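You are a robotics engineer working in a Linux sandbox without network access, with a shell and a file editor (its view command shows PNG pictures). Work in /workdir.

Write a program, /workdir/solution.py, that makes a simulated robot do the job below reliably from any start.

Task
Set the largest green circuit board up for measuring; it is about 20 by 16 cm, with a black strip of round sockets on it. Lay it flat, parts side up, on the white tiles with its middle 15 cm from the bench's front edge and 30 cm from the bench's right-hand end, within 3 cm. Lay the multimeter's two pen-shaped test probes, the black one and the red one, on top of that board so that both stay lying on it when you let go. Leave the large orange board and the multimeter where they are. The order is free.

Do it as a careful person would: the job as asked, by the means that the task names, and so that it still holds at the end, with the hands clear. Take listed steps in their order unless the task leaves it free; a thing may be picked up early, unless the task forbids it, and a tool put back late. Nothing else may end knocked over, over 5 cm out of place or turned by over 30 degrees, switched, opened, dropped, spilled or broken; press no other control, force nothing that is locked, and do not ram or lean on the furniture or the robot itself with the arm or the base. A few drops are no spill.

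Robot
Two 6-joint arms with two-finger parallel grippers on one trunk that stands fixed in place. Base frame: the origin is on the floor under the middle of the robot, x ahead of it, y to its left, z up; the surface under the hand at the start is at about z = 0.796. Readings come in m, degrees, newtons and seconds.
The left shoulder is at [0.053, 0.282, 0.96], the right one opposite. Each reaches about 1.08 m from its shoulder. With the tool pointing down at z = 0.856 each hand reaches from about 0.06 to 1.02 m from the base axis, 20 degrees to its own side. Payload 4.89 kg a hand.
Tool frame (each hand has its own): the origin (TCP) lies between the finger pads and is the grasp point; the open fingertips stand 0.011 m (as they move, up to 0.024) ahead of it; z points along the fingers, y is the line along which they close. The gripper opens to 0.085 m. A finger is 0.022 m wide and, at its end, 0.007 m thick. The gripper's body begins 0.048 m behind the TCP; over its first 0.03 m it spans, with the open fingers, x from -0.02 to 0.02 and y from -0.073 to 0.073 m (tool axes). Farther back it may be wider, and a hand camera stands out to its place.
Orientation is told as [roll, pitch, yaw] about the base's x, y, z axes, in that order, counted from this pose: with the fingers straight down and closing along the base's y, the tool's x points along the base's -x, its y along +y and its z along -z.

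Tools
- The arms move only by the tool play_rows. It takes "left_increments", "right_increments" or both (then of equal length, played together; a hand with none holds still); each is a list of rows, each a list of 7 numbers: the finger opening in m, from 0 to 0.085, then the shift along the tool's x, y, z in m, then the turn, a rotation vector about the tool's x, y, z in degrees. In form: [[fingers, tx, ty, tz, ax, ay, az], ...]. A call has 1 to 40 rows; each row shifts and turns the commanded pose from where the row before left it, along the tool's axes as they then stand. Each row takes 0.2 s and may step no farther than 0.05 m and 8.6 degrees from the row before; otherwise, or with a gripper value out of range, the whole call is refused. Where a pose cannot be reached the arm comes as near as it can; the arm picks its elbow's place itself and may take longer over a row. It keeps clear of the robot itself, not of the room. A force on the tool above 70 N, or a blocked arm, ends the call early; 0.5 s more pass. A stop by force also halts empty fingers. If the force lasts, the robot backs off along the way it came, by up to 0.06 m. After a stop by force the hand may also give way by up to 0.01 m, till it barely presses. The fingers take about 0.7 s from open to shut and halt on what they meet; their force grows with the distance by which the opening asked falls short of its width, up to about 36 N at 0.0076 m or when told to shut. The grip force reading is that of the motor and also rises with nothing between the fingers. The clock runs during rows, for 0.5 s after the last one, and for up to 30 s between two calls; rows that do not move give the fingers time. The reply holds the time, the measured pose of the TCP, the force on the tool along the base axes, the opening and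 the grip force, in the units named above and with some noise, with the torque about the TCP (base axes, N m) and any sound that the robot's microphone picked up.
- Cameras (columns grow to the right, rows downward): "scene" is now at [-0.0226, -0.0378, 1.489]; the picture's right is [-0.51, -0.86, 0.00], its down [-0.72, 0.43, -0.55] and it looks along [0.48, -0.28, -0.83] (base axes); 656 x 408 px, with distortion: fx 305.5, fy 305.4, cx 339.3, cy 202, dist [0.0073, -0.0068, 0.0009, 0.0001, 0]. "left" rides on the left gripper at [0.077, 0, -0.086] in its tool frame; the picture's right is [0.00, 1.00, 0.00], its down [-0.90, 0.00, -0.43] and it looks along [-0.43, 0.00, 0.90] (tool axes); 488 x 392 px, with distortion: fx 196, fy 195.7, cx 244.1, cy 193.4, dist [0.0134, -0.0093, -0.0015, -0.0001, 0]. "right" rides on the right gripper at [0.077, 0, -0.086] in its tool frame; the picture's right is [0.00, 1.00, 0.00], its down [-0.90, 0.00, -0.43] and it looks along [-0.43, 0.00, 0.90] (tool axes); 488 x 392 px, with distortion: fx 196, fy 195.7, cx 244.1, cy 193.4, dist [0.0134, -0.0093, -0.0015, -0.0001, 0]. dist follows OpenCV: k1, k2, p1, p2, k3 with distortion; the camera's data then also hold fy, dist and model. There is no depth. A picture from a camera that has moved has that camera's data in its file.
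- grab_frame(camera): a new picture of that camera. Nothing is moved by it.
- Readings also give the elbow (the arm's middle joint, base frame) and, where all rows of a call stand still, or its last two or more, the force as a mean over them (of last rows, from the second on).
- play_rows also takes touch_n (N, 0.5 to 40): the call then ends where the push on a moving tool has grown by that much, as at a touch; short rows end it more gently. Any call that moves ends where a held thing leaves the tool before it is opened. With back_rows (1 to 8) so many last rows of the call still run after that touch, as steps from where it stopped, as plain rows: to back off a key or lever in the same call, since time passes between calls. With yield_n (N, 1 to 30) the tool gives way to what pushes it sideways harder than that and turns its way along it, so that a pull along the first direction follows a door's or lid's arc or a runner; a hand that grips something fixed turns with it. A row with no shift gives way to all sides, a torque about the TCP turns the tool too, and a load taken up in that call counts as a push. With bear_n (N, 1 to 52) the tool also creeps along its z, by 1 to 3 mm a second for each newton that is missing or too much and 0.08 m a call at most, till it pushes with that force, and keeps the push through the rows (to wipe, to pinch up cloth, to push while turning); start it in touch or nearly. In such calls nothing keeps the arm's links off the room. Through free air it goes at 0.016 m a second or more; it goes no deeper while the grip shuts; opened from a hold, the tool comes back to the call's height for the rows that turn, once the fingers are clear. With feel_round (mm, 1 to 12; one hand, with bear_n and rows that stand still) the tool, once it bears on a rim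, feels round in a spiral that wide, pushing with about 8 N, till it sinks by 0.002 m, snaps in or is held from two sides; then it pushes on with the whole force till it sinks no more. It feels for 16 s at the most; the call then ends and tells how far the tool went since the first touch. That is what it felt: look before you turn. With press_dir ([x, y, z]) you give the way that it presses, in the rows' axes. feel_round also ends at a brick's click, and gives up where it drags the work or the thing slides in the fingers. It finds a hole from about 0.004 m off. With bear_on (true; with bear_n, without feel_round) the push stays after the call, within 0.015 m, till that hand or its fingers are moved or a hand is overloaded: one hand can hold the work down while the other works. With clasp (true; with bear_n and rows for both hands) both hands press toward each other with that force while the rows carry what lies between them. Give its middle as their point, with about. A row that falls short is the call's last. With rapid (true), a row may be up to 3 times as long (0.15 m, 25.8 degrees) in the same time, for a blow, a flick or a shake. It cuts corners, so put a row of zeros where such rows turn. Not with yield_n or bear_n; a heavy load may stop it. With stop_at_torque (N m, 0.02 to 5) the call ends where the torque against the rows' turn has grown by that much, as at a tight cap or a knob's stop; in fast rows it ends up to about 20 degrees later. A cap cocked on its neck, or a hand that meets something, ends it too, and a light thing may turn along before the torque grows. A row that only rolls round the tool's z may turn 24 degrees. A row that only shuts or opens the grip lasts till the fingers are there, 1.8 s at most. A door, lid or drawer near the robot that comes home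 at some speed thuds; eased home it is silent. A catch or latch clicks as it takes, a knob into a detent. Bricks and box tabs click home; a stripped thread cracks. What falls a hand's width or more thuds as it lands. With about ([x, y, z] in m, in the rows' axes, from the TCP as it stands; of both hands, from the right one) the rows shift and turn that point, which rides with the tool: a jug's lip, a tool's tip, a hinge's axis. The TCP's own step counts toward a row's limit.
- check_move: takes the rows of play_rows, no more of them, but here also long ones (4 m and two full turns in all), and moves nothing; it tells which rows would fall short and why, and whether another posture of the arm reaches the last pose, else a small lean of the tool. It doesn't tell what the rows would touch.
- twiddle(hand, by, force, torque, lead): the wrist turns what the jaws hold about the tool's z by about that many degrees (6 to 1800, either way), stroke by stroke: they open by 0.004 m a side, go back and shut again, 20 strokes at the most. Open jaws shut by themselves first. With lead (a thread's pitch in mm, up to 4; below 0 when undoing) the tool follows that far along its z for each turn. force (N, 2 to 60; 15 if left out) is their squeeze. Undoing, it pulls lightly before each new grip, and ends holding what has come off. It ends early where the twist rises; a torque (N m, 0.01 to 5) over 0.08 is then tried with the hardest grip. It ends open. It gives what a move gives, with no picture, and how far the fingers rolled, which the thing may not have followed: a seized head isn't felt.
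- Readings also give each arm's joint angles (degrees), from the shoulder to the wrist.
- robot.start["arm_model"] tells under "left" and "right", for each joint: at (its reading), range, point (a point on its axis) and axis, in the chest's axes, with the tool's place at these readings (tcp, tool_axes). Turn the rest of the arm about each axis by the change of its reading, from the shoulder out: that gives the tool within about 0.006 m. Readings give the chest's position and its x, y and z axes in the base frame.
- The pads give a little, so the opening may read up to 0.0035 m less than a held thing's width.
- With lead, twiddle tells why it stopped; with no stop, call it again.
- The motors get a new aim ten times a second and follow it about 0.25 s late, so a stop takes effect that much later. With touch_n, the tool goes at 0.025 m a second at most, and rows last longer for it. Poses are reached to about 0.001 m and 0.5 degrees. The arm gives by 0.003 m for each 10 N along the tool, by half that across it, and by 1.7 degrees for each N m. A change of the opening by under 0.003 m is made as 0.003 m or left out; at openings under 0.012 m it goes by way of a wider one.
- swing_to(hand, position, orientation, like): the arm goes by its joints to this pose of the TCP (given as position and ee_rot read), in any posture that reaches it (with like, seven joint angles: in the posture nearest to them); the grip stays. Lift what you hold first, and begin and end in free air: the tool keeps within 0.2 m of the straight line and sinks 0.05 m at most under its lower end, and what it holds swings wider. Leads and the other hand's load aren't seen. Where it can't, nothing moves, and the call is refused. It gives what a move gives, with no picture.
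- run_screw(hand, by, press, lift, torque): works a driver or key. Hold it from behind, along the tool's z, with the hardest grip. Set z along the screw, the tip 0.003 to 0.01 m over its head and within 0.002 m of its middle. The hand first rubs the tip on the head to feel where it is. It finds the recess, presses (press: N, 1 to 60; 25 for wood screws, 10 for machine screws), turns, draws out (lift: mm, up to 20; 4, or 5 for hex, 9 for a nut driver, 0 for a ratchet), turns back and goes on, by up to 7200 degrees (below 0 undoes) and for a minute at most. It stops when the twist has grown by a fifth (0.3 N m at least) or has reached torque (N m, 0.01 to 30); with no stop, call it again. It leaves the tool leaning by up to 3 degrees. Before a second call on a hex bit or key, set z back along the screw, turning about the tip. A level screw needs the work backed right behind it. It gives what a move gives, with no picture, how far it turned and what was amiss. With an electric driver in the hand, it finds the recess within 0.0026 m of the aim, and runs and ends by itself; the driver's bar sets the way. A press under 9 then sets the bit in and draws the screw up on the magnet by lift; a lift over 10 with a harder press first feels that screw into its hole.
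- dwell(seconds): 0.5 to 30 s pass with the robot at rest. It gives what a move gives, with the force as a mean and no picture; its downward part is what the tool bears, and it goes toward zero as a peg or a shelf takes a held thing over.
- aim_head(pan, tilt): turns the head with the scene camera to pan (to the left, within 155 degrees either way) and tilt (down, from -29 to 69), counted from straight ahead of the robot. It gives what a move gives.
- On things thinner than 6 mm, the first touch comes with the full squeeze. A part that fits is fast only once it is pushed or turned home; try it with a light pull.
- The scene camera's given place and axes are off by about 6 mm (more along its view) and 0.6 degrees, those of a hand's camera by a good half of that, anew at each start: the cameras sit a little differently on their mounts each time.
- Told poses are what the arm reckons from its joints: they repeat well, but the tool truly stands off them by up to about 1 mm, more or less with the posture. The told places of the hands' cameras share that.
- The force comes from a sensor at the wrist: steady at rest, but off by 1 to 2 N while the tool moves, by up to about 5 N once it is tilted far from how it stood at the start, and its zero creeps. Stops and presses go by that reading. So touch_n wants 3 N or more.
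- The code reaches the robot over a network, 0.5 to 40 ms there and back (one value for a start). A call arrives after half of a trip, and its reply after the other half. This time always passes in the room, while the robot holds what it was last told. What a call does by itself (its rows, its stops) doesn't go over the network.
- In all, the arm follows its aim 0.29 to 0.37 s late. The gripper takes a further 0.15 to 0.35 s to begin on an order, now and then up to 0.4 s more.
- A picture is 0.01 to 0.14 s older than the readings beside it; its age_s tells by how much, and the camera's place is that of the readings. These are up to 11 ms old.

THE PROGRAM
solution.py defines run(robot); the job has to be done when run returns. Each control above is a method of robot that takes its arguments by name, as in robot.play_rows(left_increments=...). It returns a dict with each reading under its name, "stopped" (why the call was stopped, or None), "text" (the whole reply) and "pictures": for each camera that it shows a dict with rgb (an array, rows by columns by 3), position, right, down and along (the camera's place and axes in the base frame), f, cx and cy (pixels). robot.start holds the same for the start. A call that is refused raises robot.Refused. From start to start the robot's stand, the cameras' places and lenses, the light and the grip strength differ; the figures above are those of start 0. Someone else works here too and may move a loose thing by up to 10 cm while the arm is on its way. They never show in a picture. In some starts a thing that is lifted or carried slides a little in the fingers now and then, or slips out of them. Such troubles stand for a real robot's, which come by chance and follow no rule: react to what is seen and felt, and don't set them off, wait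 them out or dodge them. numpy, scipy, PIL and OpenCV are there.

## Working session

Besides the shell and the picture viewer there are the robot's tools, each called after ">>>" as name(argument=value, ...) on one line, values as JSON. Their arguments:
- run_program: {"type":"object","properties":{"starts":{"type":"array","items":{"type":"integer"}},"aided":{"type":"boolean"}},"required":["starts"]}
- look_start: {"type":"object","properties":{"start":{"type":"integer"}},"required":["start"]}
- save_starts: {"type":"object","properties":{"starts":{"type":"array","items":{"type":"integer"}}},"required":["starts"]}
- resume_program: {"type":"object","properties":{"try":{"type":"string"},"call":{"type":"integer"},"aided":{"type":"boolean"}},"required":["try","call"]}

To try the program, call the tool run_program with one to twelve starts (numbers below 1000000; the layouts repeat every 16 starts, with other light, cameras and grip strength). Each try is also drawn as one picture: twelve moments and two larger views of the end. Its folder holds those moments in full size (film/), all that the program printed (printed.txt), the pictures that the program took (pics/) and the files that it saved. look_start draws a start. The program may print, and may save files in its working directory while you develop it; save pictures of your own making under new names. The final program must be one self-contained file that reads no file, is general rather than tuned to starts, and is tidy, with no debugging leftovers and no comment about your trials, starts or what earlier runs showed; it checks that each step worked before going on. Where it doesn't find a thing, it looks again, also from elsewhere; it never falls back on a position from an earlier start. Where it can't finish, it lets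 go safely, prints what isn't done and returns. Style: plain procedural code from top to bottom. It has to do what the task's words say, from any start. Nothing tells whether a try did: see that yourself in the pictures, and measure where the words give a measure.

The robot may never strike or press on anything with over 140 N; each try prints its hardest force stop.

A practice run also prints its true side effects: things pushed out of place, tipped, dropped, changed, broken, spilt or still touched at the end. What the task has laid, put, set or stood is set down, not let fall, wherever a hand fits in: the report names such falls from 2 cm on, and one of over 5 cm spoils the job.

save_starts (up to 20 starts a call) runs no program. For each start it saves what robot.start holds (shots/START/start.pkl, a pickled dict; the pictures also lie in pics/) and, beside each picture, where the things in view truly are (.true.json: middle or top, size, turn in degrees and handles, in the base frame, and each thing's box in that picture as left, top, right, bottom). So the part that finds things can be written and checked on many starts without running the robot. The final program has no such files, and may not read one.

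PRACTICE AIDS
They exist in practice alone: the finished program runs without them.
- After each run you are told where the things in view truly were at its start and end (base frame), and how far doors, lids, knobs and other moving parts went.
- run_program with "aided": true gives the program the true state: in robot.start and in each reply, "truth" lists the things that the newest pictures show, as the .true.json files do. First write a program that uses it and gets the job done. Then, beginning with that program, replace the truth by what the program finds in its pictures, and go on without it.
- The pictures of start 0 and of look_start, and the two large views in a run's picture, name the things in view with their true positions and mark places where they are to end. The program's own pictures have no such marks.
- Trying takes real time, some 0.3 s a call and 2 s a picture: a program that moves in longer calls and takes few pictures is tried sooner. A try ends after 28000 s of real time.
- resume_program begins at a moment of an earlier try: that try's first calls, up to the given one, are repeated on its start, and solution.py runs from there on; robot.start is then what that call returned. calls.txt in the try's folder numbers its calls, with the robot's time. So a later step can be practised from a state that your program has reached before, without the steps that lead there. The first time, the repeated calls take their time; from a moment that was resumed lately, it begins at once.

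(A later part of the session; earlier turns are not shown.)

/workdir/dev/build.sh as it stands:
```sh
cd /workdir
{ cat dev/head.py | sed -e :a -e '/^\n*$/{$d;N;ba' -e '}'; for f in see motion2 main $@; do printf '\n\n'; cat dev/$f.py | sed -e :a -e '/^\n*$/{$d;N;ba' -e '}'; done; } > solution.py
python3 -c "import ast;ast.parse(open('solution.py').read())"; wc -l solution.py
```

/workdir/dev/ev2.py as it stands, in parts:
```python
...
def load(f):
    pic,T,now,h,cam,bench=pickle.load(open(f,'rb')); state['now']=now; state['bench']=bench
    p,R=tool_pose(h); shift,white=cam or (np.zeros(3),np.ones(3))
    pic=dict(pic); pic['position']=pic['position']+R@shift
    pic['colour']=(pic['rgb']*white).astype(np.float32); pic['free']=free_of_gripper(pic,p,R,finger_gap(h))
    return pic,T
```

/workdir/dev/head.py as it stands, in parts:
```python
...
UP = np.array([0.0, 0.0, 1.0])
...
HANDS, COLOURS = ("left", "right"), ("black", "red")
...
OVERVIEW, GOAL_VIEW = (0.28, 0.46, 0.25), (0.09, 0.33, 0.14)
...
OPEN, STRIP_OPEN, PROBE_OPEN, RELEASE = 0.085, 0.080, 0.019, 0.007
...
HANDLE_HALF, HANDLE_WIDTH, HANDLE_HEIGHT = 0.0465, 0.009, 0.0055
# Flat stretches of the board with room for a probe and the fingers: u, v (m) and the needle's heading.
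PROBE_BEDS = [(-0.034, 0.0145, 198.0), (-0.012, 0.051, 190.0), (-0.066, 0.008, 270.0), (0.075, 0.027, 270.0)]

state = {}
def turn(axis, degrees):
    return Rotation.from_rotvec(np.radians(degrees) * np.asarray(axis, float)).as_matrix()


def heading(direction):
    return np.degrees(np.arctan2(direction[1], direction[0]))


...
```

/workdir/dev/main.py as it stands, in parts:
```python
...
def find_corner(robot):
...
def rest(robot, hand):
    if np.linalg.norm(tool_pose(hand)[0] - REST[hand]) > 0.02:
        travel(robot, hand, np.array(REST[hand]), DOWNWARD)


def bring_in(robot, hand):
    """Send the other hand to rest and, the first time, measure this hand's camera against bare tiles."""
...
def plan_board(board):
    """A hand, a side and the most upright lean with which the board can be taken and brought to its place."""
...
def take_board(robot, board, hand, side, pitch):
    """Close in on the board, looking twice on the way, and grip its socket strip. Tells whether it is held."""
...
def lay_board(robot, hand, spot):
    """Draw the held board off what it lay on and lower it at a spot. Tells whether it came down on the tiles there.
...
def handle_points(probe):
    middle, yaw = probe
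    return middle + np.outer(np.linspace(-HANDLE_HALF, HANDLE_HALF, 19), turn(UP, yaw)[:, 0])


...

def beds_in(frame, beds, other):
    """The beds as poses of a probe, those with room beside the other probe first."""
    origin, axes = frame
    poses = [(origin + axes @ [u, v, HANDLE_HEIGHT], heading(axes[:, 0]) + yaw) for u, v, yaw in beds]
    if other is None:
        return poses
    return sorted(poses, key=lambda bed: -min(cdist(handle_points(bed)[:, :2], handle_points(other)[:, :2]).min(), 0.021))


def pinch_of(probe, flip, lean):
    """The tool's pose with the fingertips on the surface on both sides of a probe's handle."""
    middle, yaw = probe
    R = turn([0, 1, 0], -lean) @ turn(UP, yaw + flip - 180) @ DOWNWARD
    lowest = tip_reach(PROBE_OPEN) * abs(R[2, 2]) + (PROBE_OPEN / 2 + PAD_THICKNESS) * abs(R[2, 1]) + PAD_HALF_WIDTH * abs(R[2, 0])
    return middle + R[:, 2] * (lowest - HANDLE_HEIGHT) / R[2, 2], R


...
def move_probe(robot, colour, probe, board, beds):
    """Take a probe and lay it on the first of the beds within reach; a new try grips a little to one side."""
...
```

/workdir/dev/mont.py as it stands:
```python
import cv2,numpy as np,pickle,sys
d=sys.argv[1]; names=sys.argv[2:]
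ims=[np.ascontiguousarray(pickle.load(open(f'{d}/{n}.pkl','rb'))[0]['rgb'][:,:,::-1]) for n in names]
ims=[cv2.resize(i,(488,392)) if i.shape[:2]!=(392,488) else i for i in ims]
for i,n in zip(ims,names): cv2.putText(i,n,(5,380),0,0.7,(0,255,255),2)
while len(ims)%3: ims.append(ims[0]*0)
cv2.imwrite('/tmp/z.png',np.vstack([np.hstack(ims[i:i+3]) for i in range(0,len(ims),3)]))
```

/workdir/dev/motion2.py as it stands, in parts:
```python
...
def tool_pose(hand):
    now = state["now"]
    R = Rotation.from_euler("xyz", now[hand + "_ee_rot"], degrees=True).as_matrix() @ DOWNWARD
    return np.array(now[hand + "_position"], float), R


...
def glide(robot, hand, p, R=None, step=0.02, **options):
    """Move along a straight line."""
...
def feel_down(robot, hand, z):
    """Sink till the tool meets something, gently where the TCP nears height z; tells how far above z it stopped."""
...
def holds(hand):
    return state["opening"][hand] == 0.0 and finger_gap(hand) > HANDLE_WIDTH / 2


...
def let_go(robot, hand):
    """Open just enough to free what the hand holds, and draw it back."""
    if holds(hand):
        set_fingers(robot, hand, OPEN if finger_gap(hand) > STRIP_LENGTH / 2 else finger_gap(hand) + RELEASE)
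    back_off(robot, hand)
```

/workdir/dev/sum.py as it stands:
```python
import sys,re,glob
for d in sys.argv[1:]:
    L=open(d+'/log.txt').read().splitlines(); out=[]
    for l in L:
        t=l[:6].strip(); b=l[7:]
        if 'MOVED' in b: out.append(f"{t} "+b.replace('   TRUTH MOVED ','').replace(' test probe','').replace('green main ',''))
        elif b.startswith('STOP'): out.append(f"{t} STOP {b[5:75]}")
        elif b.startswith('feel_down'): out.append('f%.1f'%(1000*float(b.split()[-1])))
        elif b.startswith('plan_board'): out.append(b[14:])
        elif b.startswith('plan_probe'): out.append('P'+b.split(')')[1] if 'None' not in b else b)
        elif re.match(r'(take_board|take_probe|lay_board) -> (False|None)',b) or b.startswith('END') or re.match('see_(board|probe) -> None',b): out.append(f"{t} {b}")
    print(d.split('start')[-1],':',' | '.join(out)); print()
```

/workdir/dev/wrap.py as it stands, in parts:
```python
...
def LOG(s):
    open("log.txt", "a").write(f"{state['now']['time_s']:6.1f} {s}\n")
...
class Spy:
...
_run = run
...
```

View /tmp/z.png

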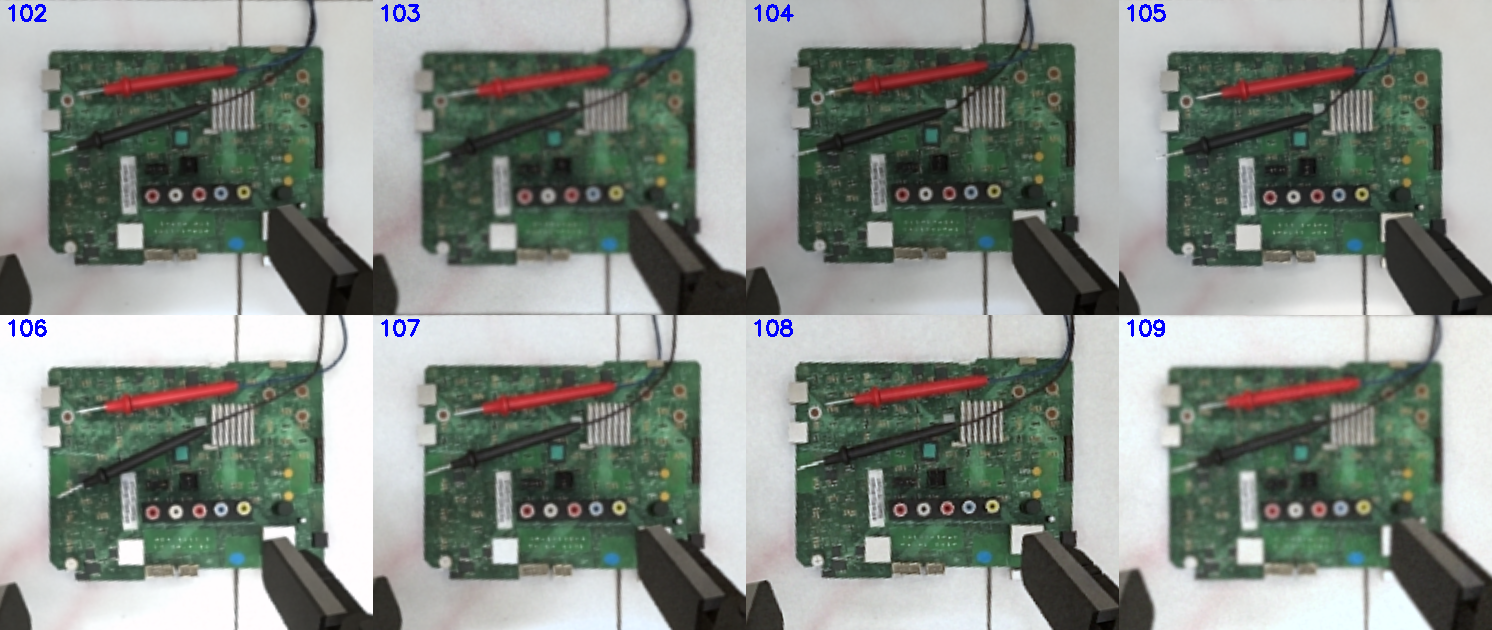

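```bash
cd /workdir; python3 - <<'E'
s=open('dev/main.py').read()
i=s.index('def beds_in'); j=s.index('def pinch_of')
s=s[:i]+'''def crowding(bed, other):
    """By how much another probe lies too near a bed: in the way of its handle, or of the fingers at its middle."""
    distances = cdist(handle_points(bed)[:, :2], handle_points(other)[:, :2])
    return max(0.0, 0.013 - distances.min(), 0.021 - distances[7:12].min())


def beds_in(frame, beds, other):
    """The beds as poses of a probe, those with room beside the other probe first."""
    origin, axes = frame
    poses = [(origin + axes @ [u, v, HANDLE_HEIGHT], heading(axes[:, 0]) + yaw) for u, v, yaw in beds]
    return sorted(poses, key=lambda bed: crowding(bed, other)) if other else poses


'''+s[j:]
open('dev/main.py','w').write(s)
h=open('dev/head.py').read()
h=h.replace("(-0.034, 0.0145, 198.0), (-0.012, 0.051, 190.0)","(-0.038, 0.0125, 206.0), (-0.021, 0.049, 188.0)")
open('dev/head.py','w').write(h)
E
cat > dev/scen.py <<'E'
# ======== development scenarios
import os, zlib
def prelude(robot, board_to=None, probes_to=(), drop=None):
    global GOAL, squared
    state.update(now=robot.start, model=robot.start["arm_model"], opening=dict.fromkeys(HANDS, OPEN), cameras={}, tries=dict.fromkeys(COLOURS, 0))
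    state["bench"] = find_corner(robot)
    board, probes = survey(robot, OVERVIEW, None)
    if drop:
        plan = plan_board(board); take_board(robot, board, *plan); p, R = tool_pose(plan[0])
        glide(robot, plan[0], p + 0.012 * UP, step=0.004); q = p + np.r_[drop[:2], 0.012]
        glide(robot, plan[0], q, turn(UP, drop[2]) @ R); feel_down(robot, plan[0], p[2]); let_go(robot, plan[0])
    if board_to:
        g, sq = GOAL, squared
        GOAL = board_to[:2]; squared = lambda a: turn(UP, -90 + board_to[2])
        for _ in range(3):
            plan = plan_board(board); bring_in(robot, plan[0])
            ok = take_board(robot, board, *plan) and (lay_board(robot, plan[0], GOAL) or holds(plan[0])); let_go(robot, plan[0])
            board, probes = survey(robot, OVERVIEW, None)
            if ok: break
        GOAL, squared = g, sq
    for c, bed in probes_to:
        move_probe(robot, c, probes[c], board, beds_in(state["bench"], [bed], None))
    rest(robot, "left"); LOG("END of prelude")
    robot.start = dict(state["now"], arm_model=robot.start["arm_model"])
def run(robot):
    global HANDS, survey, overhangs
    state["now"] = robot.start
    k = int(os.getcwd().split("start")[-1]) if "start" in os.getcwd() else None
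    if k is None:
        k = SEEDS.get(zlib.crc32(robot.start["pictures"]["left"]["rgb"].tobytes()))
    name = SCEN.get(k); r = Spy(robot); LOG(f"END scenario {name} {k}")
    if name == "inway": prelude(r, probes_to=[("black", (0.20, 0.38, 115))])
    if name == "turned": prelude(r, drop=(-0.03, 0.07, -20), probes_to=[("red", (0.39, 0.52, 70))])
    if name == "turned2": prelude(r, drop=(-0.09, 0.0, 22), probes_to=[("black", (0.305, 0.47, 88))])
    if name == "tilted": prelude(r, drop=(-0.12, 0.0, 0))
    if name == "right": HANDS = ("right", "left")
    if name == "under":
        prelude(r, probes_to=[("black", (0.19, 0.36, 100))]); o = overhangs; n = [0]
        def overhangs(p, b):
            n[0] += 1
            return o(p, b) + (1 if n[0] <= 4 else 0)
    if name == "offset":
        s0 = survey; n = [0]
        def survey(*a):
            b, p = s0(*a); n[0] += 1
            if n[0] == 1: b = (b[0] + [-0.03, 0.08, 0], b[1])
            if n[0] == 3: p["black"] = (p["black"][0] + [-0.06, 0.06, 0], p["black"][1])
            if n[0] == 5: p["red"] = (p["red"][0] + [0.015, -0.01, 0], p["red"][1] + 12)
            return b, p
    if name == "edge": prelude(r, board_to=(0.15, 0.30, 0), probes_to=[("black", (0.222, 0.39, 80)), ("red", (0.245, 0.42, 120))])
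    if name == "cross": prelude(r, probes_to=[("black", (0.315, 0.47, 120))])
    _run(r); LOG(f"END {state['undone']} tries {state['tries']}")
SCEN = {120: "inway", 121: "turned", 122: "turned2", 123: "tilted", 124: "right", 125: "under", 126: "offset", 127: "edge", 128: "cross"}
E
sh dev/build.sh wrap scen
```

```text
948 solution.py
```

>>> save_starts(starts=[120,121,122,123,124,125,126,127,128])

```text
shots/120: start.pkl, pics/000_scene.true.json, pics/000_right.true.json, pics/000_left.true.json
shots/121: start.pkl, pics/000_scene.true.json, pics/000_right.true.json, pics/000_left.true.json
shots/122: start.pkl, pics/000_scene.true.json, pics/000_right.true.json, pics/000_left.true.json
shots/123: start.pkl, pics/000_scene.true.json, pics/000_right.true.json, pics/000_left.true.json
shots/124: start.pkl, pics/000_scene.true.json, pics/000_right.true.json, pics/000_left.true.json
shots/125: start.pkl, pics/000_scene.true.json, pics/000_right.true.json, pics/000_left.true.json
shots/126: start.pkl, pics/000_scene.true.json, pics/000_right.true.json, pics/000_left.true.json
shots/127: start.pkl, pics/000_scene.true.json, pics/000_right.true.json, pics/000_left.true.json
shots/128: start.pkl, pics/000_scene.true.json, pics/000_right.true.json, pics/000_left.true.json
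```

```bash
cd /workdir; python3 - <<'E'
import pickle
T={}
for k in range(120,129):
    s=pickle.load(open(f'shots/{k}/start.pkl','rb')); p=s['pictures']
    T[(round(float(p['scene']['cx']),1),round(float(p['left']['cx']),1),round(float(p['right']['cy']),1))]=k
print(T)
s=open('dev/scen.py').read()
i=s.index('    k = int(os.getcwd()'); j=s.index('    name = SCEN')
s=s[:i]+'''    p = robot.start["pictures"]; k = SEEDS.get((round(float(p['scene']['cx']),1),round(float(p['left']['cx']),1),round(float(p['right']['cy']),1)))
'''+s[j:]+f"SEEDS = {T}\n"
s=s.replace("import os, zlib\n","")
open('dev/scen.py','w').write(s)
E
sh dev/build.sh wrap scen
```

```text
{(339.3, 244.1, 193.4): 128}
946 solution.py
```

>>> run_program(starts=[120,121,122,123,124,125,126,127,128], aided=true)

```text
start 120: the program ran to its end; ended at 524 s after 318 calls; force stops 0; side effects: none; picture: runs/011_start120/film.png
truly, at the start (base frame, m): green main board middle [0.95, 0.03, 0.834], turned -93.0 degrees; tiled bench top [0.838, 0.355, 0.796], turned -90.0 degrees; black test probe middle [0.683, 0.101, 0.802], turned 91.0 degrees; red test probe middle [0.719, 0.086, 0.802], turned 87.0 degrees; black test lead middle [0.688, -0.208, 0.799]; blue test lead middle [0.715, -0.213, 0.799]; multimeter range dial middle [0.813, -0.303, 0.838], turned to 0.0 degrees (shut -120.0, open 80.0); multimeter zero knob middle [0.837, -0.346, 0.838], turned to -60.0 degrees (shut -90.0, open 90.0)
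truly, at the end (base frame, m): green main board middle [0.553, -0.092, 0.805], turned -90.0 degrees; tiled bench top [0.838, 0.355, 0.796], turned -90.0 degrees; black test probe middle [0.701, 0.085, 0.805], turned 113.0 degrees; red test probe middle [0.72, 0.086, 0.802], turned 88.0 degrees; soldering iron cord middle [0.723, 0.552, 0.805]; phone middle [0.578, -0.838, 0.849], turned -31.0 degrees; blue rag middle [0.779, 0.53, 0.81], its own corners [[0.81, 0.592, 0.797], [0.895, 0.474, 0.817], [0.792, 0.505, 0.834], [0.676, 0.636, 0.8]], 27% lying open; multimeter zero knob middle [0.837, -0.346, 0.838], turned to -60.0 degrees (shut -90.0, open 90.0); multimeter range dial middle [0.813, -0.303, 0.838], turned to 0.0 degrees (shut -120.0, open 80.0); black test lead middle [0.703, -0.209, 0.8]
truly, parts that move: multimeter range dial turns from -120 (shut) to 80 (open) degrees: 0 at the start, 0 to 0 on the way, 0 at the end; multimeter zero knob turns from -90 (shut) to 90 (open) degrees: -60 at the start, -60 to -60 on the way, -60 at the end; desoldering pump plunger slides from 0 (shut) to 85 (open) mm: -0 at the start, -0 to -0 on the way, -0 at the end; red long-nose pliers handle turns from 0 (shut) to 18 (open) degrees: 18 at the start, 18 to 18 on the way, 18 at the end; round remote key slides from 0 (shut) to 1 (open) mm: -0 at the start, -0 to -0 on the way, -0 at the end; blue remote key slides from 0 (shut) to 1 (open) mm: -0 at the start, -0 to -0 on the way, -0 at the end; yellow remote key slides from 0 (shut) to 1 (open) mm: -0 at the start, -0 to -0 on the way, -0 at the end; green remote key slides from 0 (shut) to 1 (open) mm: -0 at the start, -0 to -0 on the way, -0 at the end
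Not done: the black probe is not on the board.
Not done: the red probe is not on the board.

start 121: the program ran to its end; ended at 545 s after 310 calls; force stops 0; side effects: none; picture: runs/011_start121/film.png
truly, at the start (base frame, m): green main board middle [0.95, -0.02, 0.834], turned -93.0 degrees; tiled bench top [0.838, 0.305, 0.796], turned -90.0 degrees; black test probe middle [0.683, 0.051, 0.802], turned 91.0 degrees; red test probe middle [0.719, 0.036, 0.802], turned 87.0 degrees; black test lead middle [0.688, -0.258, 0.799]; blue test lead middle [0.715, -0.263, 0.799]; cream power strip middle [0.859, 0.353, 0.813], turned -147.0 degrees; soldering iron cord middle [0.723, 0.502, 0.805]; blue rag middle [0.779, 0.48, 0.81], its own corners [[0.81, 0.542, 0.797], [0.895, 0.424, 0.817], [0.792, 0.455, 0.834], [0.676, 0.586, 0.8]], 27% lying open; multimeter range dial middle [0.813, -0.353, 0.838], turned to 0.0 degrees (shut -120.0, open 80.0); soldering iron plug middle [0.912, 0.383, 0.823], turned -147.0 degrees
truly, at the end (base frame, m): green main board middle [0.545, -0.144, 0.805], turned -89.0 degrees; tiled bench top [0.838, 0.305, 0.796], turned -90.0 degrees; black test probe middle [0.703, 0.029, 0.805], turned 113.0 degrees; red test probe middle [0.72, 0.036, 0.802], turned 87.0 degrees; soldering iron cord middle [0.723, 0.502, 0.805]; blue rag middle [0.779, 0.48, 0.81], its own corners [[0.81, 0.542, 0.797], [0.895, 0.424, 0.817], [0.792, 0.455, 0.834], [0.676, 0.586, 0.8]], 27% lying open; black test lead middle [0.702, -0.261, 0.8]; multimeter range dial middle [0.813, -0.353, 0.838], turned to 0.0 degrees (shut -120.0, open 80.0); multimeter zero knob middle [0.837, -0.396, 0.838], turned to -60.0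 degrees (shut -90.0, open 90.0); blue test lead middle [0.715, -0.263, 0.799]; phone middle [0.578, -0.888, 0.849], turned -31.0 degrees; blackened glass fuse middle [0.755, 0.699, 0.799], turned -91.0 degrees; green multimeter middle [0.851, -0.37, 0.819], turned -96.0 degrees
truly, parts that move: multimeter range dial turns from -120 (shut) to 80 (open) degrees: 0 at the start, 0 to 0 on the way, 0 at the end; multimeter zero knob turns from -90 (shut) to 90 (open) degrees: -60 at the start, -60 to -60 on the way, -60 at the end; desoldering pump plunger slides from 0 (shut) to 85 (open) mm: -0 at the start, -0 to -0 on the way, -0 at the end; red long-nose pliers handle turns from 0 (shut) to 18 (open) degrees: 18 at the start, 18 to 18 on the way, 18 at the end; round remote key slides from 0 (shut) to 1 (open) mm: -0 at the start, -0 to -0 on the way, -0 at the end; blue remote key slides from 0 (shut) to 1 (open) mm: -0 at the start, -0 to -0 on the way, -0 at the end; yellow remote key slides from 0 (shut) to 1 (open) mm: -0 at the start, -0 to -0 on the way, -0 at the end; green remote key slides from 0 (shut) to 1 (open) mm: -0 at the start, -0 to -0 on the way, -0 at the end
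Not done: the black probe is not on the board.
Not done: the red probe is not on the board.

start 122: the program ran to its end; ended at 554 s after 315 calls; force stops 0; side effects: none; picture: runs/011_start122/film.png
truly, at the start (base frame, m): green main board middle [1.0, 0.03, 0.834], turned -93.0 degrees; tiled bench top [0.888, 0.355, 0.796], turned -90.0 degrees; black test probe middle [0.733, 0.101, 0.802], turned 91.0 degrees; red test probe middle [0.769, 0.086, 0.802], turned 87.0 degrees; black test lead middle [0.738, -0.208, 0.799]; blue test lead middle [0.765, -0.213, 0.799]; multimeter range dial middle [0.863, -0.303, 0.838], turned to 0.0 degrees (shut -120.0, open 80.0)
truly, at the end (base frame, m): green main board middle [0.597, -0.089, 0.805], turned -90.0 degrees; tiled bench top [0.888, 0.355, 0.796], turned -90.0 degrees; black test probe middle [0.754, 0.087, 0.805], turned 111.0 degrees; red test probe middle [0.772, 0.086, 0.802], turned 87.0 degrees; phone middle [0.628, -0.838, 0.849], turned -31.0 degrees; soldering iron cord middle [0.773, 0.552, 0.805]; blue rag middle [0.829, 0.53, 0.81], its own corners [[0.86, 0.592, 0.797], [0.945, 0.474, 0.817], [0.842, 0.505, 0.834], [0.726, 0.636, 0.8]], 27% lying open
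truly, parts that move: multimeter range dial turns from -120 (shut) to 80 (open) degrees: 0 at the start, 0 to 0 on the way, 0 at the end; multimeter zero knob turns from -90 (shut) to 90 (open) degrees: -60 at the start, -60 to -60 on the way, -60 at the end; red long-nose pliers handle turns from 0 (shut) to 18 (open) degrees: 18 at the start, 18 to 18 on the way, 18 at the end; desoldering pump plunger slides from 0 (shut) to 85 (open) mm: -0 at the start, -0 to -0 on the way, -0 at the end; round remote key slides from 0 (shut) to 1 (open) mm: -0 at the start, -0 to -0 on the way, -0 at the end; blue remote key slides from 0 (shut) to 1 (open) mm: -0 at the start, -0 to -0 on the way, -0 at the end; yellow remote key slides from 0 (shut) to 1 (open) mm: -0 at the start, -0 to -0 on the way, -0 at the end; green remote key slides from 0 (shut) to 1 (open) mm: -0 at the start, -0 to -0 on the way, -0 at the end
Not done: the black probe is not on the board.
Not done: the red probe is not on the board.

start 123: the program ran to its end; ended at 540 s after 320 calls; force stops 0; side effects: none; picture: runs/011_start123/film.png
truly, at the start (base frame, m): green main board middle [0.95, 0.03, 0.834], turned -93.0 degrees; tiled bench top [0.838, 0.355, 0.796], turned -90.0 degrees; black test probe middle [0.683, 0.101, 0.802], turned 91.0 degrees; red test probe middle [0.719, 0.086, 0.802], turned 87.0 degrees; black test lead middle [0.688, -0.208, 0.799]; blue test lead middle [0.715, -0.213, 0.799]; multimeter range dial middle [0.813, -0.303, 0.838], turned to 0.0 degrees (shut -120.0, open 80.0); multimeter zero knob middle [0.837, -0.346, 0.838], turned to -60.0 degrees (shut -90.0, open 90.0); green multimeter middle [0.851, -0.32, 0.819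], turned -96.0 degrees; solder spool middle [0.921, -0.146, 0.822], turned -65.0 degrees; desoldering pump plunger middle [0.939, -0.261, 0.817], slid to -0.0 (shut 0.0, open 0.085); cream power strip middle [0.859, 0.403, 0.813], turned -147.0 degrees
truly, at the end (base frame, m): green main board middle [0.548, -0.094, 0.805], turned -89.0 degrees; tiled bench top [0.838, 0.355, 0.796], turned -90.0 degrees; black test probe middle [0.706, 0.081, 0.805], turned 113.0 degrees; red test probe middle [0.722, 0.086, 0.802], turned 87.0 degrees; soldering iron cord middle [0.723, 0.552, 0.805]; phone middle [0.578, -0.838, 0.849], turned -31.0 degrees; blue rag middle [0.779, 0.53, 0.81], its own corners [[0.81, 0.592, 0.797], [0.895, 0.474, 0.817], [0.792, 0.505, 0.834], [0.676, 0.636, 0.8]], 27% lying open; multimeter zero knob middle [0.837, -0.346, 0.838], turned to -60.0 degrees (shut -90.0, open 90.0); multimeter range dial middle [0.813, -0.303, 0.838], turned to 0.0 degrees (shut -120.0, open 80.0); black test lead middle [0.703, -0.209, 0.8]
truly, parts that move: multimeter range dial turns from -120 (shut) to 80 (open) degrees: 0 at the start, 0 to 0 on the way, 0 at the end; multimeter zero knob turns from -90 (shut) to 90 (open) degrees: -60 at the start, -60 to -60 on the way, -60 at the end; desoldering pump plunger slides from 0 (shut) to 85 (open) mm: -0 at the start, -0 to -0 on the way, -0 at the end; red long-nose pliers handle turns from 0 (shut) to 18 (open) degrees: 18 at the start, 18 to 18 on the way, 18 at the end; round remote key slides from 0 (shut) to 1 (open) mm: -0 at the start, -0 to -0 on the way, -0 at the end; blue remote key slides from 0 (shut) to 1 (open) mm: -0 at the start, -0 to -0 on the way, -0 at the end; yellow remote key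 slides from 0 (shut) to 1 (open) mm: -0 at the start, -0 to -0 on the way, -0 at the end; green remote key slides from 0 (shut) to 1 (open) mm: -0 at the start, -0 to -0 on the way, -0 at the end
Not done: the black probe is not on the board.
Not done: the red probe is not on the board.

start 124: the program ran to its end; ended at 561 s after 317 calls; force stops 0; side effects: none; picture: runs/011_start124/film.png
truly, at the start (base frame, m): green main board middle [1.0, 0.03, 0.834], turned -93.0 degrees; tiled bench top [0.888, 0.355, 0.796], turned -90.0 degrees; black test probe middle [0.733, 0.101, 0.802], turned 91.0 degrees; red test probe middle [0.769, 0.086, 0.802], turned 87.0 degrees; black test lead middle [0.738, -0.208, 0.799]; blue test lead middle [0.765, -0.213, 0.799]; multimeter range dial middle [0.863, -0.303, 0.838], turned to 0.0 degrees (shut -120.0, open 80.0)
truly, at the end (base frame, m): green main board middle [0.597, -0.088, 0.805], turned -90.0 degrees; tiled bench top [0.888, 0.355, 0.796], turned -90.0 degrees; black test probe middle [0.757, 0.085, 0.806], turned 116.0 degrees; red test probe middle [0.772, 0.086, 0.802], turned 88.0 degrees; phone middle [0.628, -0.838, 0.849], turned -31.0 degrees; soldering iron cord middle [0.773, 0.552, 0.805]; blue rag middle [0.829, 0.53, 0.81], its own corners [[0.86, 0.592, 0.797], [0.945, 0.474, 0.817], [0.842, 0.505, 0.834], [0.726, 0.636, 0.8]], 27% lying open
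truly, parts that move: multimeter range dial turns from -120 (shut) to 80 (open) degrees: 0 at the start, 0 to 0 on the way, 0 at the end; multimeter zero knob turns from -90 (shut) to 90 (open) degrees: -60 at the start, -60 to -60 on the way, -60 at the end; red long-nose pliers handle turns from 0 (shut) to 18 (open) degrees: 18 at the start, 18 to 18 on the way, 18 at the end; desoldering pump plunger slides from 0 (shut) to 85 (open) mm: -0 at the start, -0 to -0 on the way, -0 at the end; round remote key slides from 0 (shut) to 1 (open) mm: -0 at the start, -0 to -0 on the way, -0 at the end; blue remote key slides from 0 (shut) to 1 (open) mm: -0 at the start, -0 to -0 on the way, -0 at the end; yellow remote key slides from 0 (shut) to 1 (open) mm: -0 at the start, -0 to -0 on the way, -0 at the end; green remote key slides from 0 (shut) to 1 (open) mm: -0 at the start, -0 to -0 on the way, -0 at the end
Not done: the black probe is not on the board.
Not done: the red probe is not on the board.

start 125: the program ran to its end; ended at 522 s after 318 calls; force stops 0; side effects: none; picture: runs/011_start125/film.png
truly, at the start (base frame, m): green main board middle [0.95, 0.03, 0.834], turned -93.0 degrees; tiled bench top [0.838, 0.355, 0.796], turned -90.0 degrees; black test probe middle [0.683, 0.101, 0.802], turned 91.0 degrees; red test probe middle [0.719, 0.086, 0.802], turned 87.0 degrees; black test lead middle [0.688, -0.208, 0.799]; blue test lead middle [0.715, -0.213, 0.799]; soldering iron cord middle [0.723, 0.552, 0.805]; blue rag middle [0.779, 0.53, 0.81], its own corners [[0.81, 0.592, 0.797], [0.895, 0.474, 0.817], [0.792, 0.505, 0.834], [0.676, 0.636, 0.8]], 27% lying open; cream power strip middle [0.859, 0.403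, 0.813], turned -147.0 degrees; multimeter range dial middle [0.813, -0.303, 0.838], turned to 0.0 degrees (shut -120.0, open 80.0); soldering iron plug middle [0.912, 0.433, 0.823], turned -147.0 degrees; multimeter zero knob middle [0.837, -0.346, 0.838], turned to -60.0 degrees (shut -90.0, open 90.0)
truly, at the end (base frame, m): green main board middle [0.55, -0.092, 0.805], turned -89.0 degrees; tiled bench top [0.838, 0.355, 0.796], turned -90.0 degrees; black test probe middle [0.703, 0.083, 0.805], turned 112.0 degrees; red test probe middle [0.72, 0.086, 0.802], turned 88.0 degrees; soldering iron cord middle [0.723, 0.552, 0.805]; phone middle [0.578, -0.838, 0.849], turned -31.0 degrees; blue rag middle [0.779, 0.53, 0.81], its own corners [[0.81, 0.592, 0.797], [0.895, 0.474, 0.817], [0.792, 0.505, 0.834], [0.676, 0.636, 0.8]], 27% lying open; multimeter zero knob middle [0.837, -0.346, 0.838], turned to -60.0 degrees (shut -90.0, open 90.0); multimeter range dial middle [0.813, -0.303, 0.838], turned to 0.0 degrees (shut -120.0, open 80.0); black test lead middle [0.703, -0.209, 0.8]
truly, parts that move: multimeter range dial turns from -120 (shut) to 80 (open) degrees: 0 at the start, 0 to 0 on the way, 0 at the end; multimeter zero knob turns from -90 (shut) to 90 (open) degrees: -60 at the start, -60 to -60 on the way, -60 at the end; desoldering pump plunger slides from 0 (shut) to 85 (open) mm: -0 at the start, -0 to -0 on the way, -0 at the end; red long-nose pliers handle turns from 0 (shut) to 18 (open) degrees: 18 at the start, 18 to 18 on the way, 18 at the end; round remote key slides from 0 (shut) to 1 (open) mm: -0 at the start, -0 to -0 on the way, -0 at the end; blue remote key slides from 0 (shut) to 1 (open) mm: -0 at the start, -0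 to -0 on the way, -0 at the end; yellow remote key slides from 0 (shut) to 1 (open) mm: -0 at the start, -0 to -0 on the way, -0 at the end; green remote key slides from 0 (shut) to 1 (open) mm: -0 at the start, -0 to -0 on the way, -0 at the end
Not done: the black probe is not on the board.
Not done: the red probe is not on the board.

start 126: the program ran to its end; ended at 542 s after 314 calls; force stops 0; side effects: none; picture: runs/011_start126/film.png
truly, at the start (base frame, m): green main board middle [0.95, 0.03, 0.834], turned -93.0 degrees; tiled bench top [0.838, 0.355, 0.796], turned -90.0 degrees; black test probe middle [0.683, 0.101, 0.802], turned 91.0 degrees; red test probe middle [0.719, 0.086, 0.802], turned 87.0 degrees; black test lead middle [0.688, -0.208, 0.799]; blue test lead middle [0.715, -0.213, 0.799]; multimeter range dial middle [0.813, -0.303, 0.838], turned to 0.0 degrees (shut -120.0, open 80.0); multimeter zero knob middle [0.837, -0.346, 0.838], turned to -60.0 degrees (shut -90.0, open 90.0); green multimeter middle [0.851, -0.32, 0.819], turned -96.0 degrees; soldering iron cord middle [0.723, 0.552, 0.805]; solder spool middle [0.921, -0.146, 0.822], turned -65.0 degrees; blue rag middle [0.779, 0.53, 0.81], its own corners [[0.81, 0.592, 0.797], [0.895, 0.474, 0.817], [0.792, 0.505, 0.834], [0.676, 0.636, 0.8]], 27% lying open; cream power strip middle [0.859, 0.403, 0.813], turned -147.0 degrees; desoldering pump plunger middle [0.939, -0.261, 0.817], slid to -0.0 (shut 0.0, open 0.085)
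truly, at the end (base frame, m): green main board middle [0.548, -0.088, 0.805], turned -89.0 degrees; tiled bench top [0.838, 0.355, 0.796], turned -90.0 degrees; black test probe middle [0.704, 0.09, 0.805], turned 108.0 degrees; red test probe middle [0.722, 0.086, 0.802], turned 88.0 degrees; soldering iron cord middle [0.723, 0.552, 0.805]; phone middle [0.578, -0.838, 0.849], turned -31.0 degrees; blue rag middle [0.779, 0.53, 0.81], its own corners [[0.81, 0.592, 0.797], [0.895, 0.474, 0.817], [0.792, 0.505, 0.834], [0.676, 0.636, 0.8]], 27% lying open; multimeter zero knob middle [0.837, -0.346, 0.838], turned to -60.0 degrees (shut -90.0, open 90.0); multimeter range dial middle [0.813, -0.303, 0.838], turned to 0.0 degrees (shut -120.0, open 80.0); black test lead middle [0.703, -0.207, 0.8]
truly, parts that move: multimeter range dial turns from -120 (shut) to 80 (open) degrees: 0 at the start, 0 to 0 on the way, 0 at the end; multimeter zero knob turns from -90 (shut) to 90 (open) degrees: -60 at the start, -60 to -60 on the way, -60 at the end; desoldering pump plunger slides from 0 (shut) to 85 (open) mm: -0 at the start, -0 to -0 on the way, -0 at the end; red long-nose pliers handle turns from 0 (shut) to 18 (open) degrees: 18 at the start, 18 to 18 on the way, 18 at the end; round remote key slides from 0 (shut) to 1 (open) mm: -0 at the start, -0 to -0 on the way, -0 at the end; blue remote key slides from 0 (shut) to 1 (open) mm: -0 at the start, -0 to -0 on the way, -0 at the end; yellow remote key slides from 0 (shut) to 1 (open) mm: -0 at the start, -0 to -0 on the way, -0 at the end; green remote key slides from 0 (shut) to 1 (open) mm: -0 at the start, -0 to -0 on the way, -0 at the end
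Not done: the black probe is not on the board.
Not done: the red probe is not on the board.

start 127: the program ran to its end; ended at 517 s after 295 calls; force stops 0; side effects: none; picture: runs/011_start127/film.png
truly, at the start (base frame, m): green main board middle [0.95, 0.03, 0.834], turned -93.0 degrees; tiled bench top [0.838, 0.355, 0.796], turned -90.0 degrees; black test probe middle [0.683, 0.101, 0.802], turned 91.0 degrees; red test probe middle [0.719, 0.086, 0.802], turned 87.0 degrees; black test lead middle [0.688, -0.208, 0.799]; blue test lead middle [0.715, -0.213, 0.799]; cream power strip middle [0.859, 0.403, 0.813], turned -147.0 degrees; multimeter range dial middle [0.813, -0.303, 0.838], turned to 0.0 degrees (shut -120.0, open 80.0); soldering iron cord middle [0.723, 0.552, 0.805]; blue rag middle [0.779, 0.53, 0.81], its own corners [[0.81, 0.592, 0.797], [0.895, 0.474, 0.817], [0.792, 0.505, 0.834], [0.676, 0.636, 0.8]], 27% lying open; soldering iron plug middle [0.912, 0.433, 0.823], turned -147.0 degrees; multimeter zero knob middle [0.837, -0.346, 0.838], turned to -60.0 degrees (shut -90.0, open 90.0); green multimeter middle [0.851, -0.32, 0.819], turned -96.0 degrees
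truly, at the end (base frame, m): green main board middle [0.557, -0.086, 0.805], turned -90.0 degrees; tiled bench top [0.838, 0.355, 0.796], turned -90.0 degrees; black test probe middle [0.722, 0.09, 0.811], turned 118.0 degrees; red test probe middle [0.719, 0.085, 0.802], turned 87.0 degrees; soldering iron cord middle [0.723, 0.552, 0.805]; phone middle [0.578, -0.838, 0.849], turned -31.0 degrees; blue rag middle [0.779, 0.53, 0.81], its own corners [[0.81, 0.592, 0.797], [0.895, 0.474, 0.817], [0.792, 0.505, 0.834], [0.676, 0.636, 0.8]], 27% lying open; multimeter zero knob middle [0.837, -0.346, 0.838], turned to -60.0 degrees (shut -90.0, open 90.0); multimeter range dial middle [0.813, -0.303, 0.838], turned to 0.0 degrees (shut -120.0, open 80.0)
truly, parts that move: multimeter range dial turns from -120 (shut) to 80 (open) degrees: 0 at the start, 0 to 0 on the way, 0 at the end; multimeter zero knob turns from -90 (shut) to 90 (open) degrees: -60 at the start, -60 to -60 on the way, -60 at the end; desoldering pump plunger slides from 0 (shut) to 85 (open) mm: -0 at the start, -0 to -0 on the way, -0 at the end; red long-nose pliers handle turns from 0 (shut) to 18 (open) degrees: 18 at the start, 18 to 18 on the way, 18 at the end; round remote key slides from 0 (shut) to 1 (open) mm: -0 at the start, -0 to -0 on the way, -0 at the end; blue remote key slides from 0 (shut) to 1 (open) mm: -0 at the start, -0 to -0 on the way, -0 at the end; yellow remote key slides from 0 (shut) to 1 (open) mm: -0 at the start, -0 to -0 on the way, -0 at the end; green remote key slides from 0 (shut) to 1 (open) mm: -0 at the start, -0 to -0 on the way, -0 at the end
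Not done: the black probe is not on the board.
Not done: the red probe is not on the board.

start 128: the program ran to its end; ended at 532 s after 318 calls; force stops 0; side effects: none; picture: runs/011_start128/film.png
truly, at the start (base frame, m): green main board middle [0.95, -0.02, 0.834], turned -93.0 degrees; tiled bench top [0.838, 0.305, 0.796], turned -90.0 degrees; black test probe middle [0.683, 0.051, 0.802], turned 91.0 degrees; red test probe middle [0.719, 0.036, 0.802], turned 87.0 degrees; black test lead middle [0.688, -0.258, 0.799]; blue test lead middle [0.715, -0.263, 0.799]; multimeter range dial middle [0.813, -0.353, 0.838], turned to 0.0 degrees (shut -120.0, open 80.0); multimeter zero knob middle [0.838, -0.396, 0.838], turned to -60.0 degrees (shut -90.0, open 90.0); cream power strip middle [0.859, 0.353, 0.813], turned -147.0 degrees; green multimeter middle [0.851, -0.37, 0.819], turned -96.0 degrees; blue rag middle [0.779, 0.48, 0.81], its own corners [[0.81, 0.542, 0.797], [0.894, 0.424, 0.817], [0.792, 0.455, 0.834], [0.675, 0.586, 0.8]], 27% lying open; soldering iron cord middle [0.723, 0.503, 0.805]; soldering iron plug middle [0.912, 0.384, 0.823], turned -147.0 degrees; desoldering pump plunger middle [0.939, -0.311, 0.817], slid to -0.0 (shut 0.0, open 0.085); solder spool middle [0.921, -0.195, 0.822], turned -65.0 degrees
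truly, at the end (base frame, m): green main board middle [0.544, -0.143, 0.805], turned -90.0 degrees; tiled bench top [0.838, 0.305, 0.796], turned -90.0 degrees; black test probe middle [0.702, 0.035, 0.805], turned 113.0 degrees; red test probe middle [0.72, 0.036, 0.802], turned 87.0 degrees; soldering iron cord middle [0.723, 0.503, 0.805]; blue rag middle [0.779, 0.48, 0.81], its own corners [[0.81, 0.542, 0.797], [0.894, 0.424, 0.817], [0.792, 0.455, 0.834], [0.675, 0.586, 0.8]], 27% lying open; black test lead middle [0.702, -0.258, 0.8]; multimeter range dial middle [0.813, -0.353, 0.838], turned to 0.0 degrees (shut -120.0, open 80.0); multimeter zero knob middle [0.838, -0.396, 0.838], turned to -60.0 degrees (shut -90.0, open 90.0); blue test lead middle [0.715, -0.263, 0.799]; phone middle [0.578, -0.888, 0.849], turned -31.0 degrees; blackened glass fuse middle [0.755, 0.699, 0.799], turned -91.0 degrees; green multimeter middle [0.851, -0.37, 0.819], turned -96.0 degrees; clear glass fuse middle [0.777, 0.704, 0.799], turned -83.0 degrees
truly, parts that move: multimeter range dial turns from -120 (shut) to 80 (open) degrees: 0 at the start, 0 to 0 on the way, 0 at the end; multimeter zero knob turns from -90 (shut) to 90 (open) degrees: -60 at the start, -60 to -60 on the way, -60 at the end; desoldering pump plunger slides from 0 (shut) to 85 (open) mm: -0 at the start, -0 to -0 on the way, -0 at the end; red long-nose pliers handle turns from 0 (shut) to 18 (open) degrees: 18 at the start, 18 to 18 on the way, 18 at the end; round remote key slides from 0 (shut) to 1 (open) mm: -0 at the start, -0 to -0 on the way, -0 at the end; blue remote key slides from 0 (shut) to 1 (open) mm: -0 at the start, -0 to -0 on the way, -0 at the end; yellow remote key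 slides from 0 (shut) to 1 (open) mm: -0 at the start, -0 to -0 on the way, -0 at the end; green remote key slides from 0 (shut) to 1 (open) mm: -0 at the start, -0 to -0 on the way, -0 at the end
Not done: the black probe is not on the board.
Not done: the red probe is not on the board.
```

```bash
cd /workdir; python3 dev/sum.py runs/011_start120 runs/011_start127 | cut -c1-2200; grep -n "pic p\|fits\|take_probe\|set_fingers" runs/011_start120/log.txt | sed -n '38,80p' | cut -c1-100; python3 dev/mont.py runs/011_start120 p21 p22 p23 p24 p25 p26
```

```text
120 : 0.0 END scenario cross 128 | P,left,0,0 | f0.2 | f9.9 | f9.9 | 61.1 END of prelude | 64.4 black [0.702, 0.084, 0.805] yaw 114.0 tilt 21 | (left,90,30) | f0.8 | f0.7 | 133.7 board [0.553, -0.092, 0.805] yaw -90.0 tilt 0 | 133.7 see_probe -> None | P,left,0,0 | f10.5 | 154.2 take_probe -> False | 161.4 see_probe -> None | P,left,0,0 | f10.5 | 181.3 take_probe -> False | 188.5 see_probe -> None | P,left,0,0 | f15.1 | 205.4 take_probe -> False | 212.0 see_probe -> None | P,left,0,0 | f14.6 | 229.2 take_probe -> False | 235.8 see_probe -> None | P,left,0,0 | f10.7 | 254.8 take_probe -> False | 262.0 see_probe -> None | P,left,0,0 | f10.4 | 280.8 take_probe -> False | 288.0 see_probe -> None | P,left,0,0 | f15.0 | 305.3 take_probe -> False | 312.0 see_probe -> None | P,left,0,0 | f14.5 | 329.4 take_probe -> False | 335.9 see_probe -> None | P,left,0,0 | f10.4 | 356.4 take_probe -> False | 363.5 see_probe -> None | P,left,0,0 | f10.6 | 383.4 take_probe -> False | 390.6 see_probe -> None | P,left,0,0 | 405.2 take_probe -> False | 412.0 see_probe -> None | P,left,0,0 | f14.9 | 429.0 take_probe -> False | 435.6 see_probe -> None | P,left,0,0 | f10.9 | 454.6 take_probe -> False | 461.7 see_probe -> None | P,left,0,0 | f10.1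 | 482.1 take_probe -> False | 489.3 see_probe -> None | P,left,0,0 | 503.8 take_probe -> False | 510.5 see_probe -> None | 523.8 END ['black', 'red'] tries {'black': 8, 'red': 7}

127 : 0.0 END scenario cross 128 | P,left,0,0 | f0.2 | f9.3 | f9.3 | 58.7 END of prelude | 62.0 black [0.719, 0.091, 0.811] yaw 119.0 tilt 9 | (left,90,30) | f1.2 | f-0.1 | 129.9 board [0.557, -0.086, 0.805] yaw -90.0 tilt 0 | 129.9 see_probe -> None | P,left,0,0 | f9.7 | 149.8 take_probe -> False | 157.1 see_probe -> None | P,left,0,0 | f9.6 | 177.3 take_probe -> False | 184.6 see_probe -> None | P,left,0,0 | f16.2 | 201.8 take_probe -> False | 208.4 see_probe -> None | P,left,0,0 | f16.5 | 225.6 take_probe -> False | P,left,0,0 | f10.0 | 247.2 take_probe -> False | P,left,0,0 | f9.9 | 269.9 take_probe -> False | P,left,0,0 | f17.0 | 295.8 take_probe -> False | P,left,0,0 | f15.4 | 326.9 take_probe -> False | P,left,0,0 | f9.7 | 355.0 take_probe -> False | P,left,0,0 | f10.0 | 377.5 take_probe -> False | P,left,0,0 | f16.5 | 403.3 take_probe -> False | P,left,0,0 | f16.6 | 434.3 take_probe -> False | P,left,0,0 | f10.3 | 461.0 take_probe -> False | P,left,0,0 | f9.5 | 482.9 take_probe -> False | P,left,0,0 | f16.2 | 502.1 take_probe -> False | 516.9 END ['black', 'red'] tries {'black': 8, 'red': 7}

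89: 147.2 pic p23 left at [0.7129 0.0782 0.8948] gap 0.0192
91: 147.2    fits black [0.9, 0.88, 0.56, 0.52]
92: 150.0 pic p24 left at [0.707  0.0741 0.8499] gap 0.0192
94: 150.0    fits black [0.87, 0.85, 0.79, 0.62]
96: 154.2 take_probe -> False
97: 161.4 pic p25 left at [ 0.4933 -0.0616  0.9357] gap 0.0852
100: 161.4    fits black [0.87, 0.85, 0.81, 0.79]
102: 161.4    fits red [0.83, 0.81, 0.68, 0.67]
103: 167.7 pic p26 left at [0.6821 0.0683 1.0472] gap 0.0852
105: 167.7    fits red [0.9, 0.88, 0.7, 0.7]
108: 174.4 pic p27 left at [0.7125 0.0786 0.894 ] gap 0.0192
110: 174.4    fits black [0.9, 0.89, 0.45, 0.44]
111: 177.1 pic p28 left at [0.7068 0.0754 0.8504] gap 0.0192
113: 177.1    fits black [0.87, 0.85, 0.6, 0.57]
115: 181.3 take_probe -> False
116: 188.5 pic p29 left at [ 0.4939 -0.0624  0.9364] gap 0.0852
119: 188.5    fits black [0.87, 0.85, 0.74, 0.73]
121: 188.5    fits red [0.83, 0.81, 0.68, 0.66]
122: 194.7 pic p30 left at [0.6825 0.068  1.0456] gap 0.0852
124: 194.7    fits red [0.91, 0.88, 0.72, 0.72]
127: 200.3 pic p31 left at [0.721  0.0788 0.8949] gap 0.0188
129: 200.3    fits red [0.85, 0.82, 0.38, 0.38]
130: 202.8 pic p32 left at [0.7193 0.0771 0.8498] gap 0.0188
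132: 202.8    fits red [0.84, 0.81, 0.34, 0.19]
134: 205.4 take_probe -> False
135: 212.0 pic p33 left at [ 0.493  -0.0618  0.9354] gap 0.0852
138: 212.0    fits black [0.87, 0.85, 0.74, 0.74]
140: 212.0    fits red [0.82, 0.81, 0.68, 0.68]
141: 218.2 pic p34 left at [0.6831 0.0678 1.0464] gap 0.0852
143: 218.2    fits red [0.9, 0.88, 0.7, 0.7]
146: 224.0 pic p35 left at [0.7221 0.0783 0.8958] gap 0.0192
148: 224.0    fits red [0.85, 0.82, 0.45, 0.38]
149: 226.6 pic p36 left at [0.7199 0.0777 0.8495] gap 0.0192
151: 226.6    fits red [0.84, 0.82, 0.34, 0.15]
153: 229.2 take_probe -> False
154: 235.8 pic p37 left at [ 0.4931 -0.0618  0.9353] gap 0.0848
157: 235.8    fits black [0.87, 0.85, 0.8, 0.78]
159: 235.8    fits red [0.82, 0.81, 0.67, 0.67]
160: 242.1 pic p38 left at [0.6833 0.0674 1.0456] gap 0.0848
162: 242.1    fits red [0.9, 0.88, 0.7, 0.7]
165: 248.6 pic p39 left at [0.713  0.0788 0.895 ] gap 0.0192
167: 248.6    fits black [0.9, 0.89, 0.43, 0.43]
168: 251.4 pic p40 left at [0.7067 0.0748 0.85  ] gap 0.0192
```

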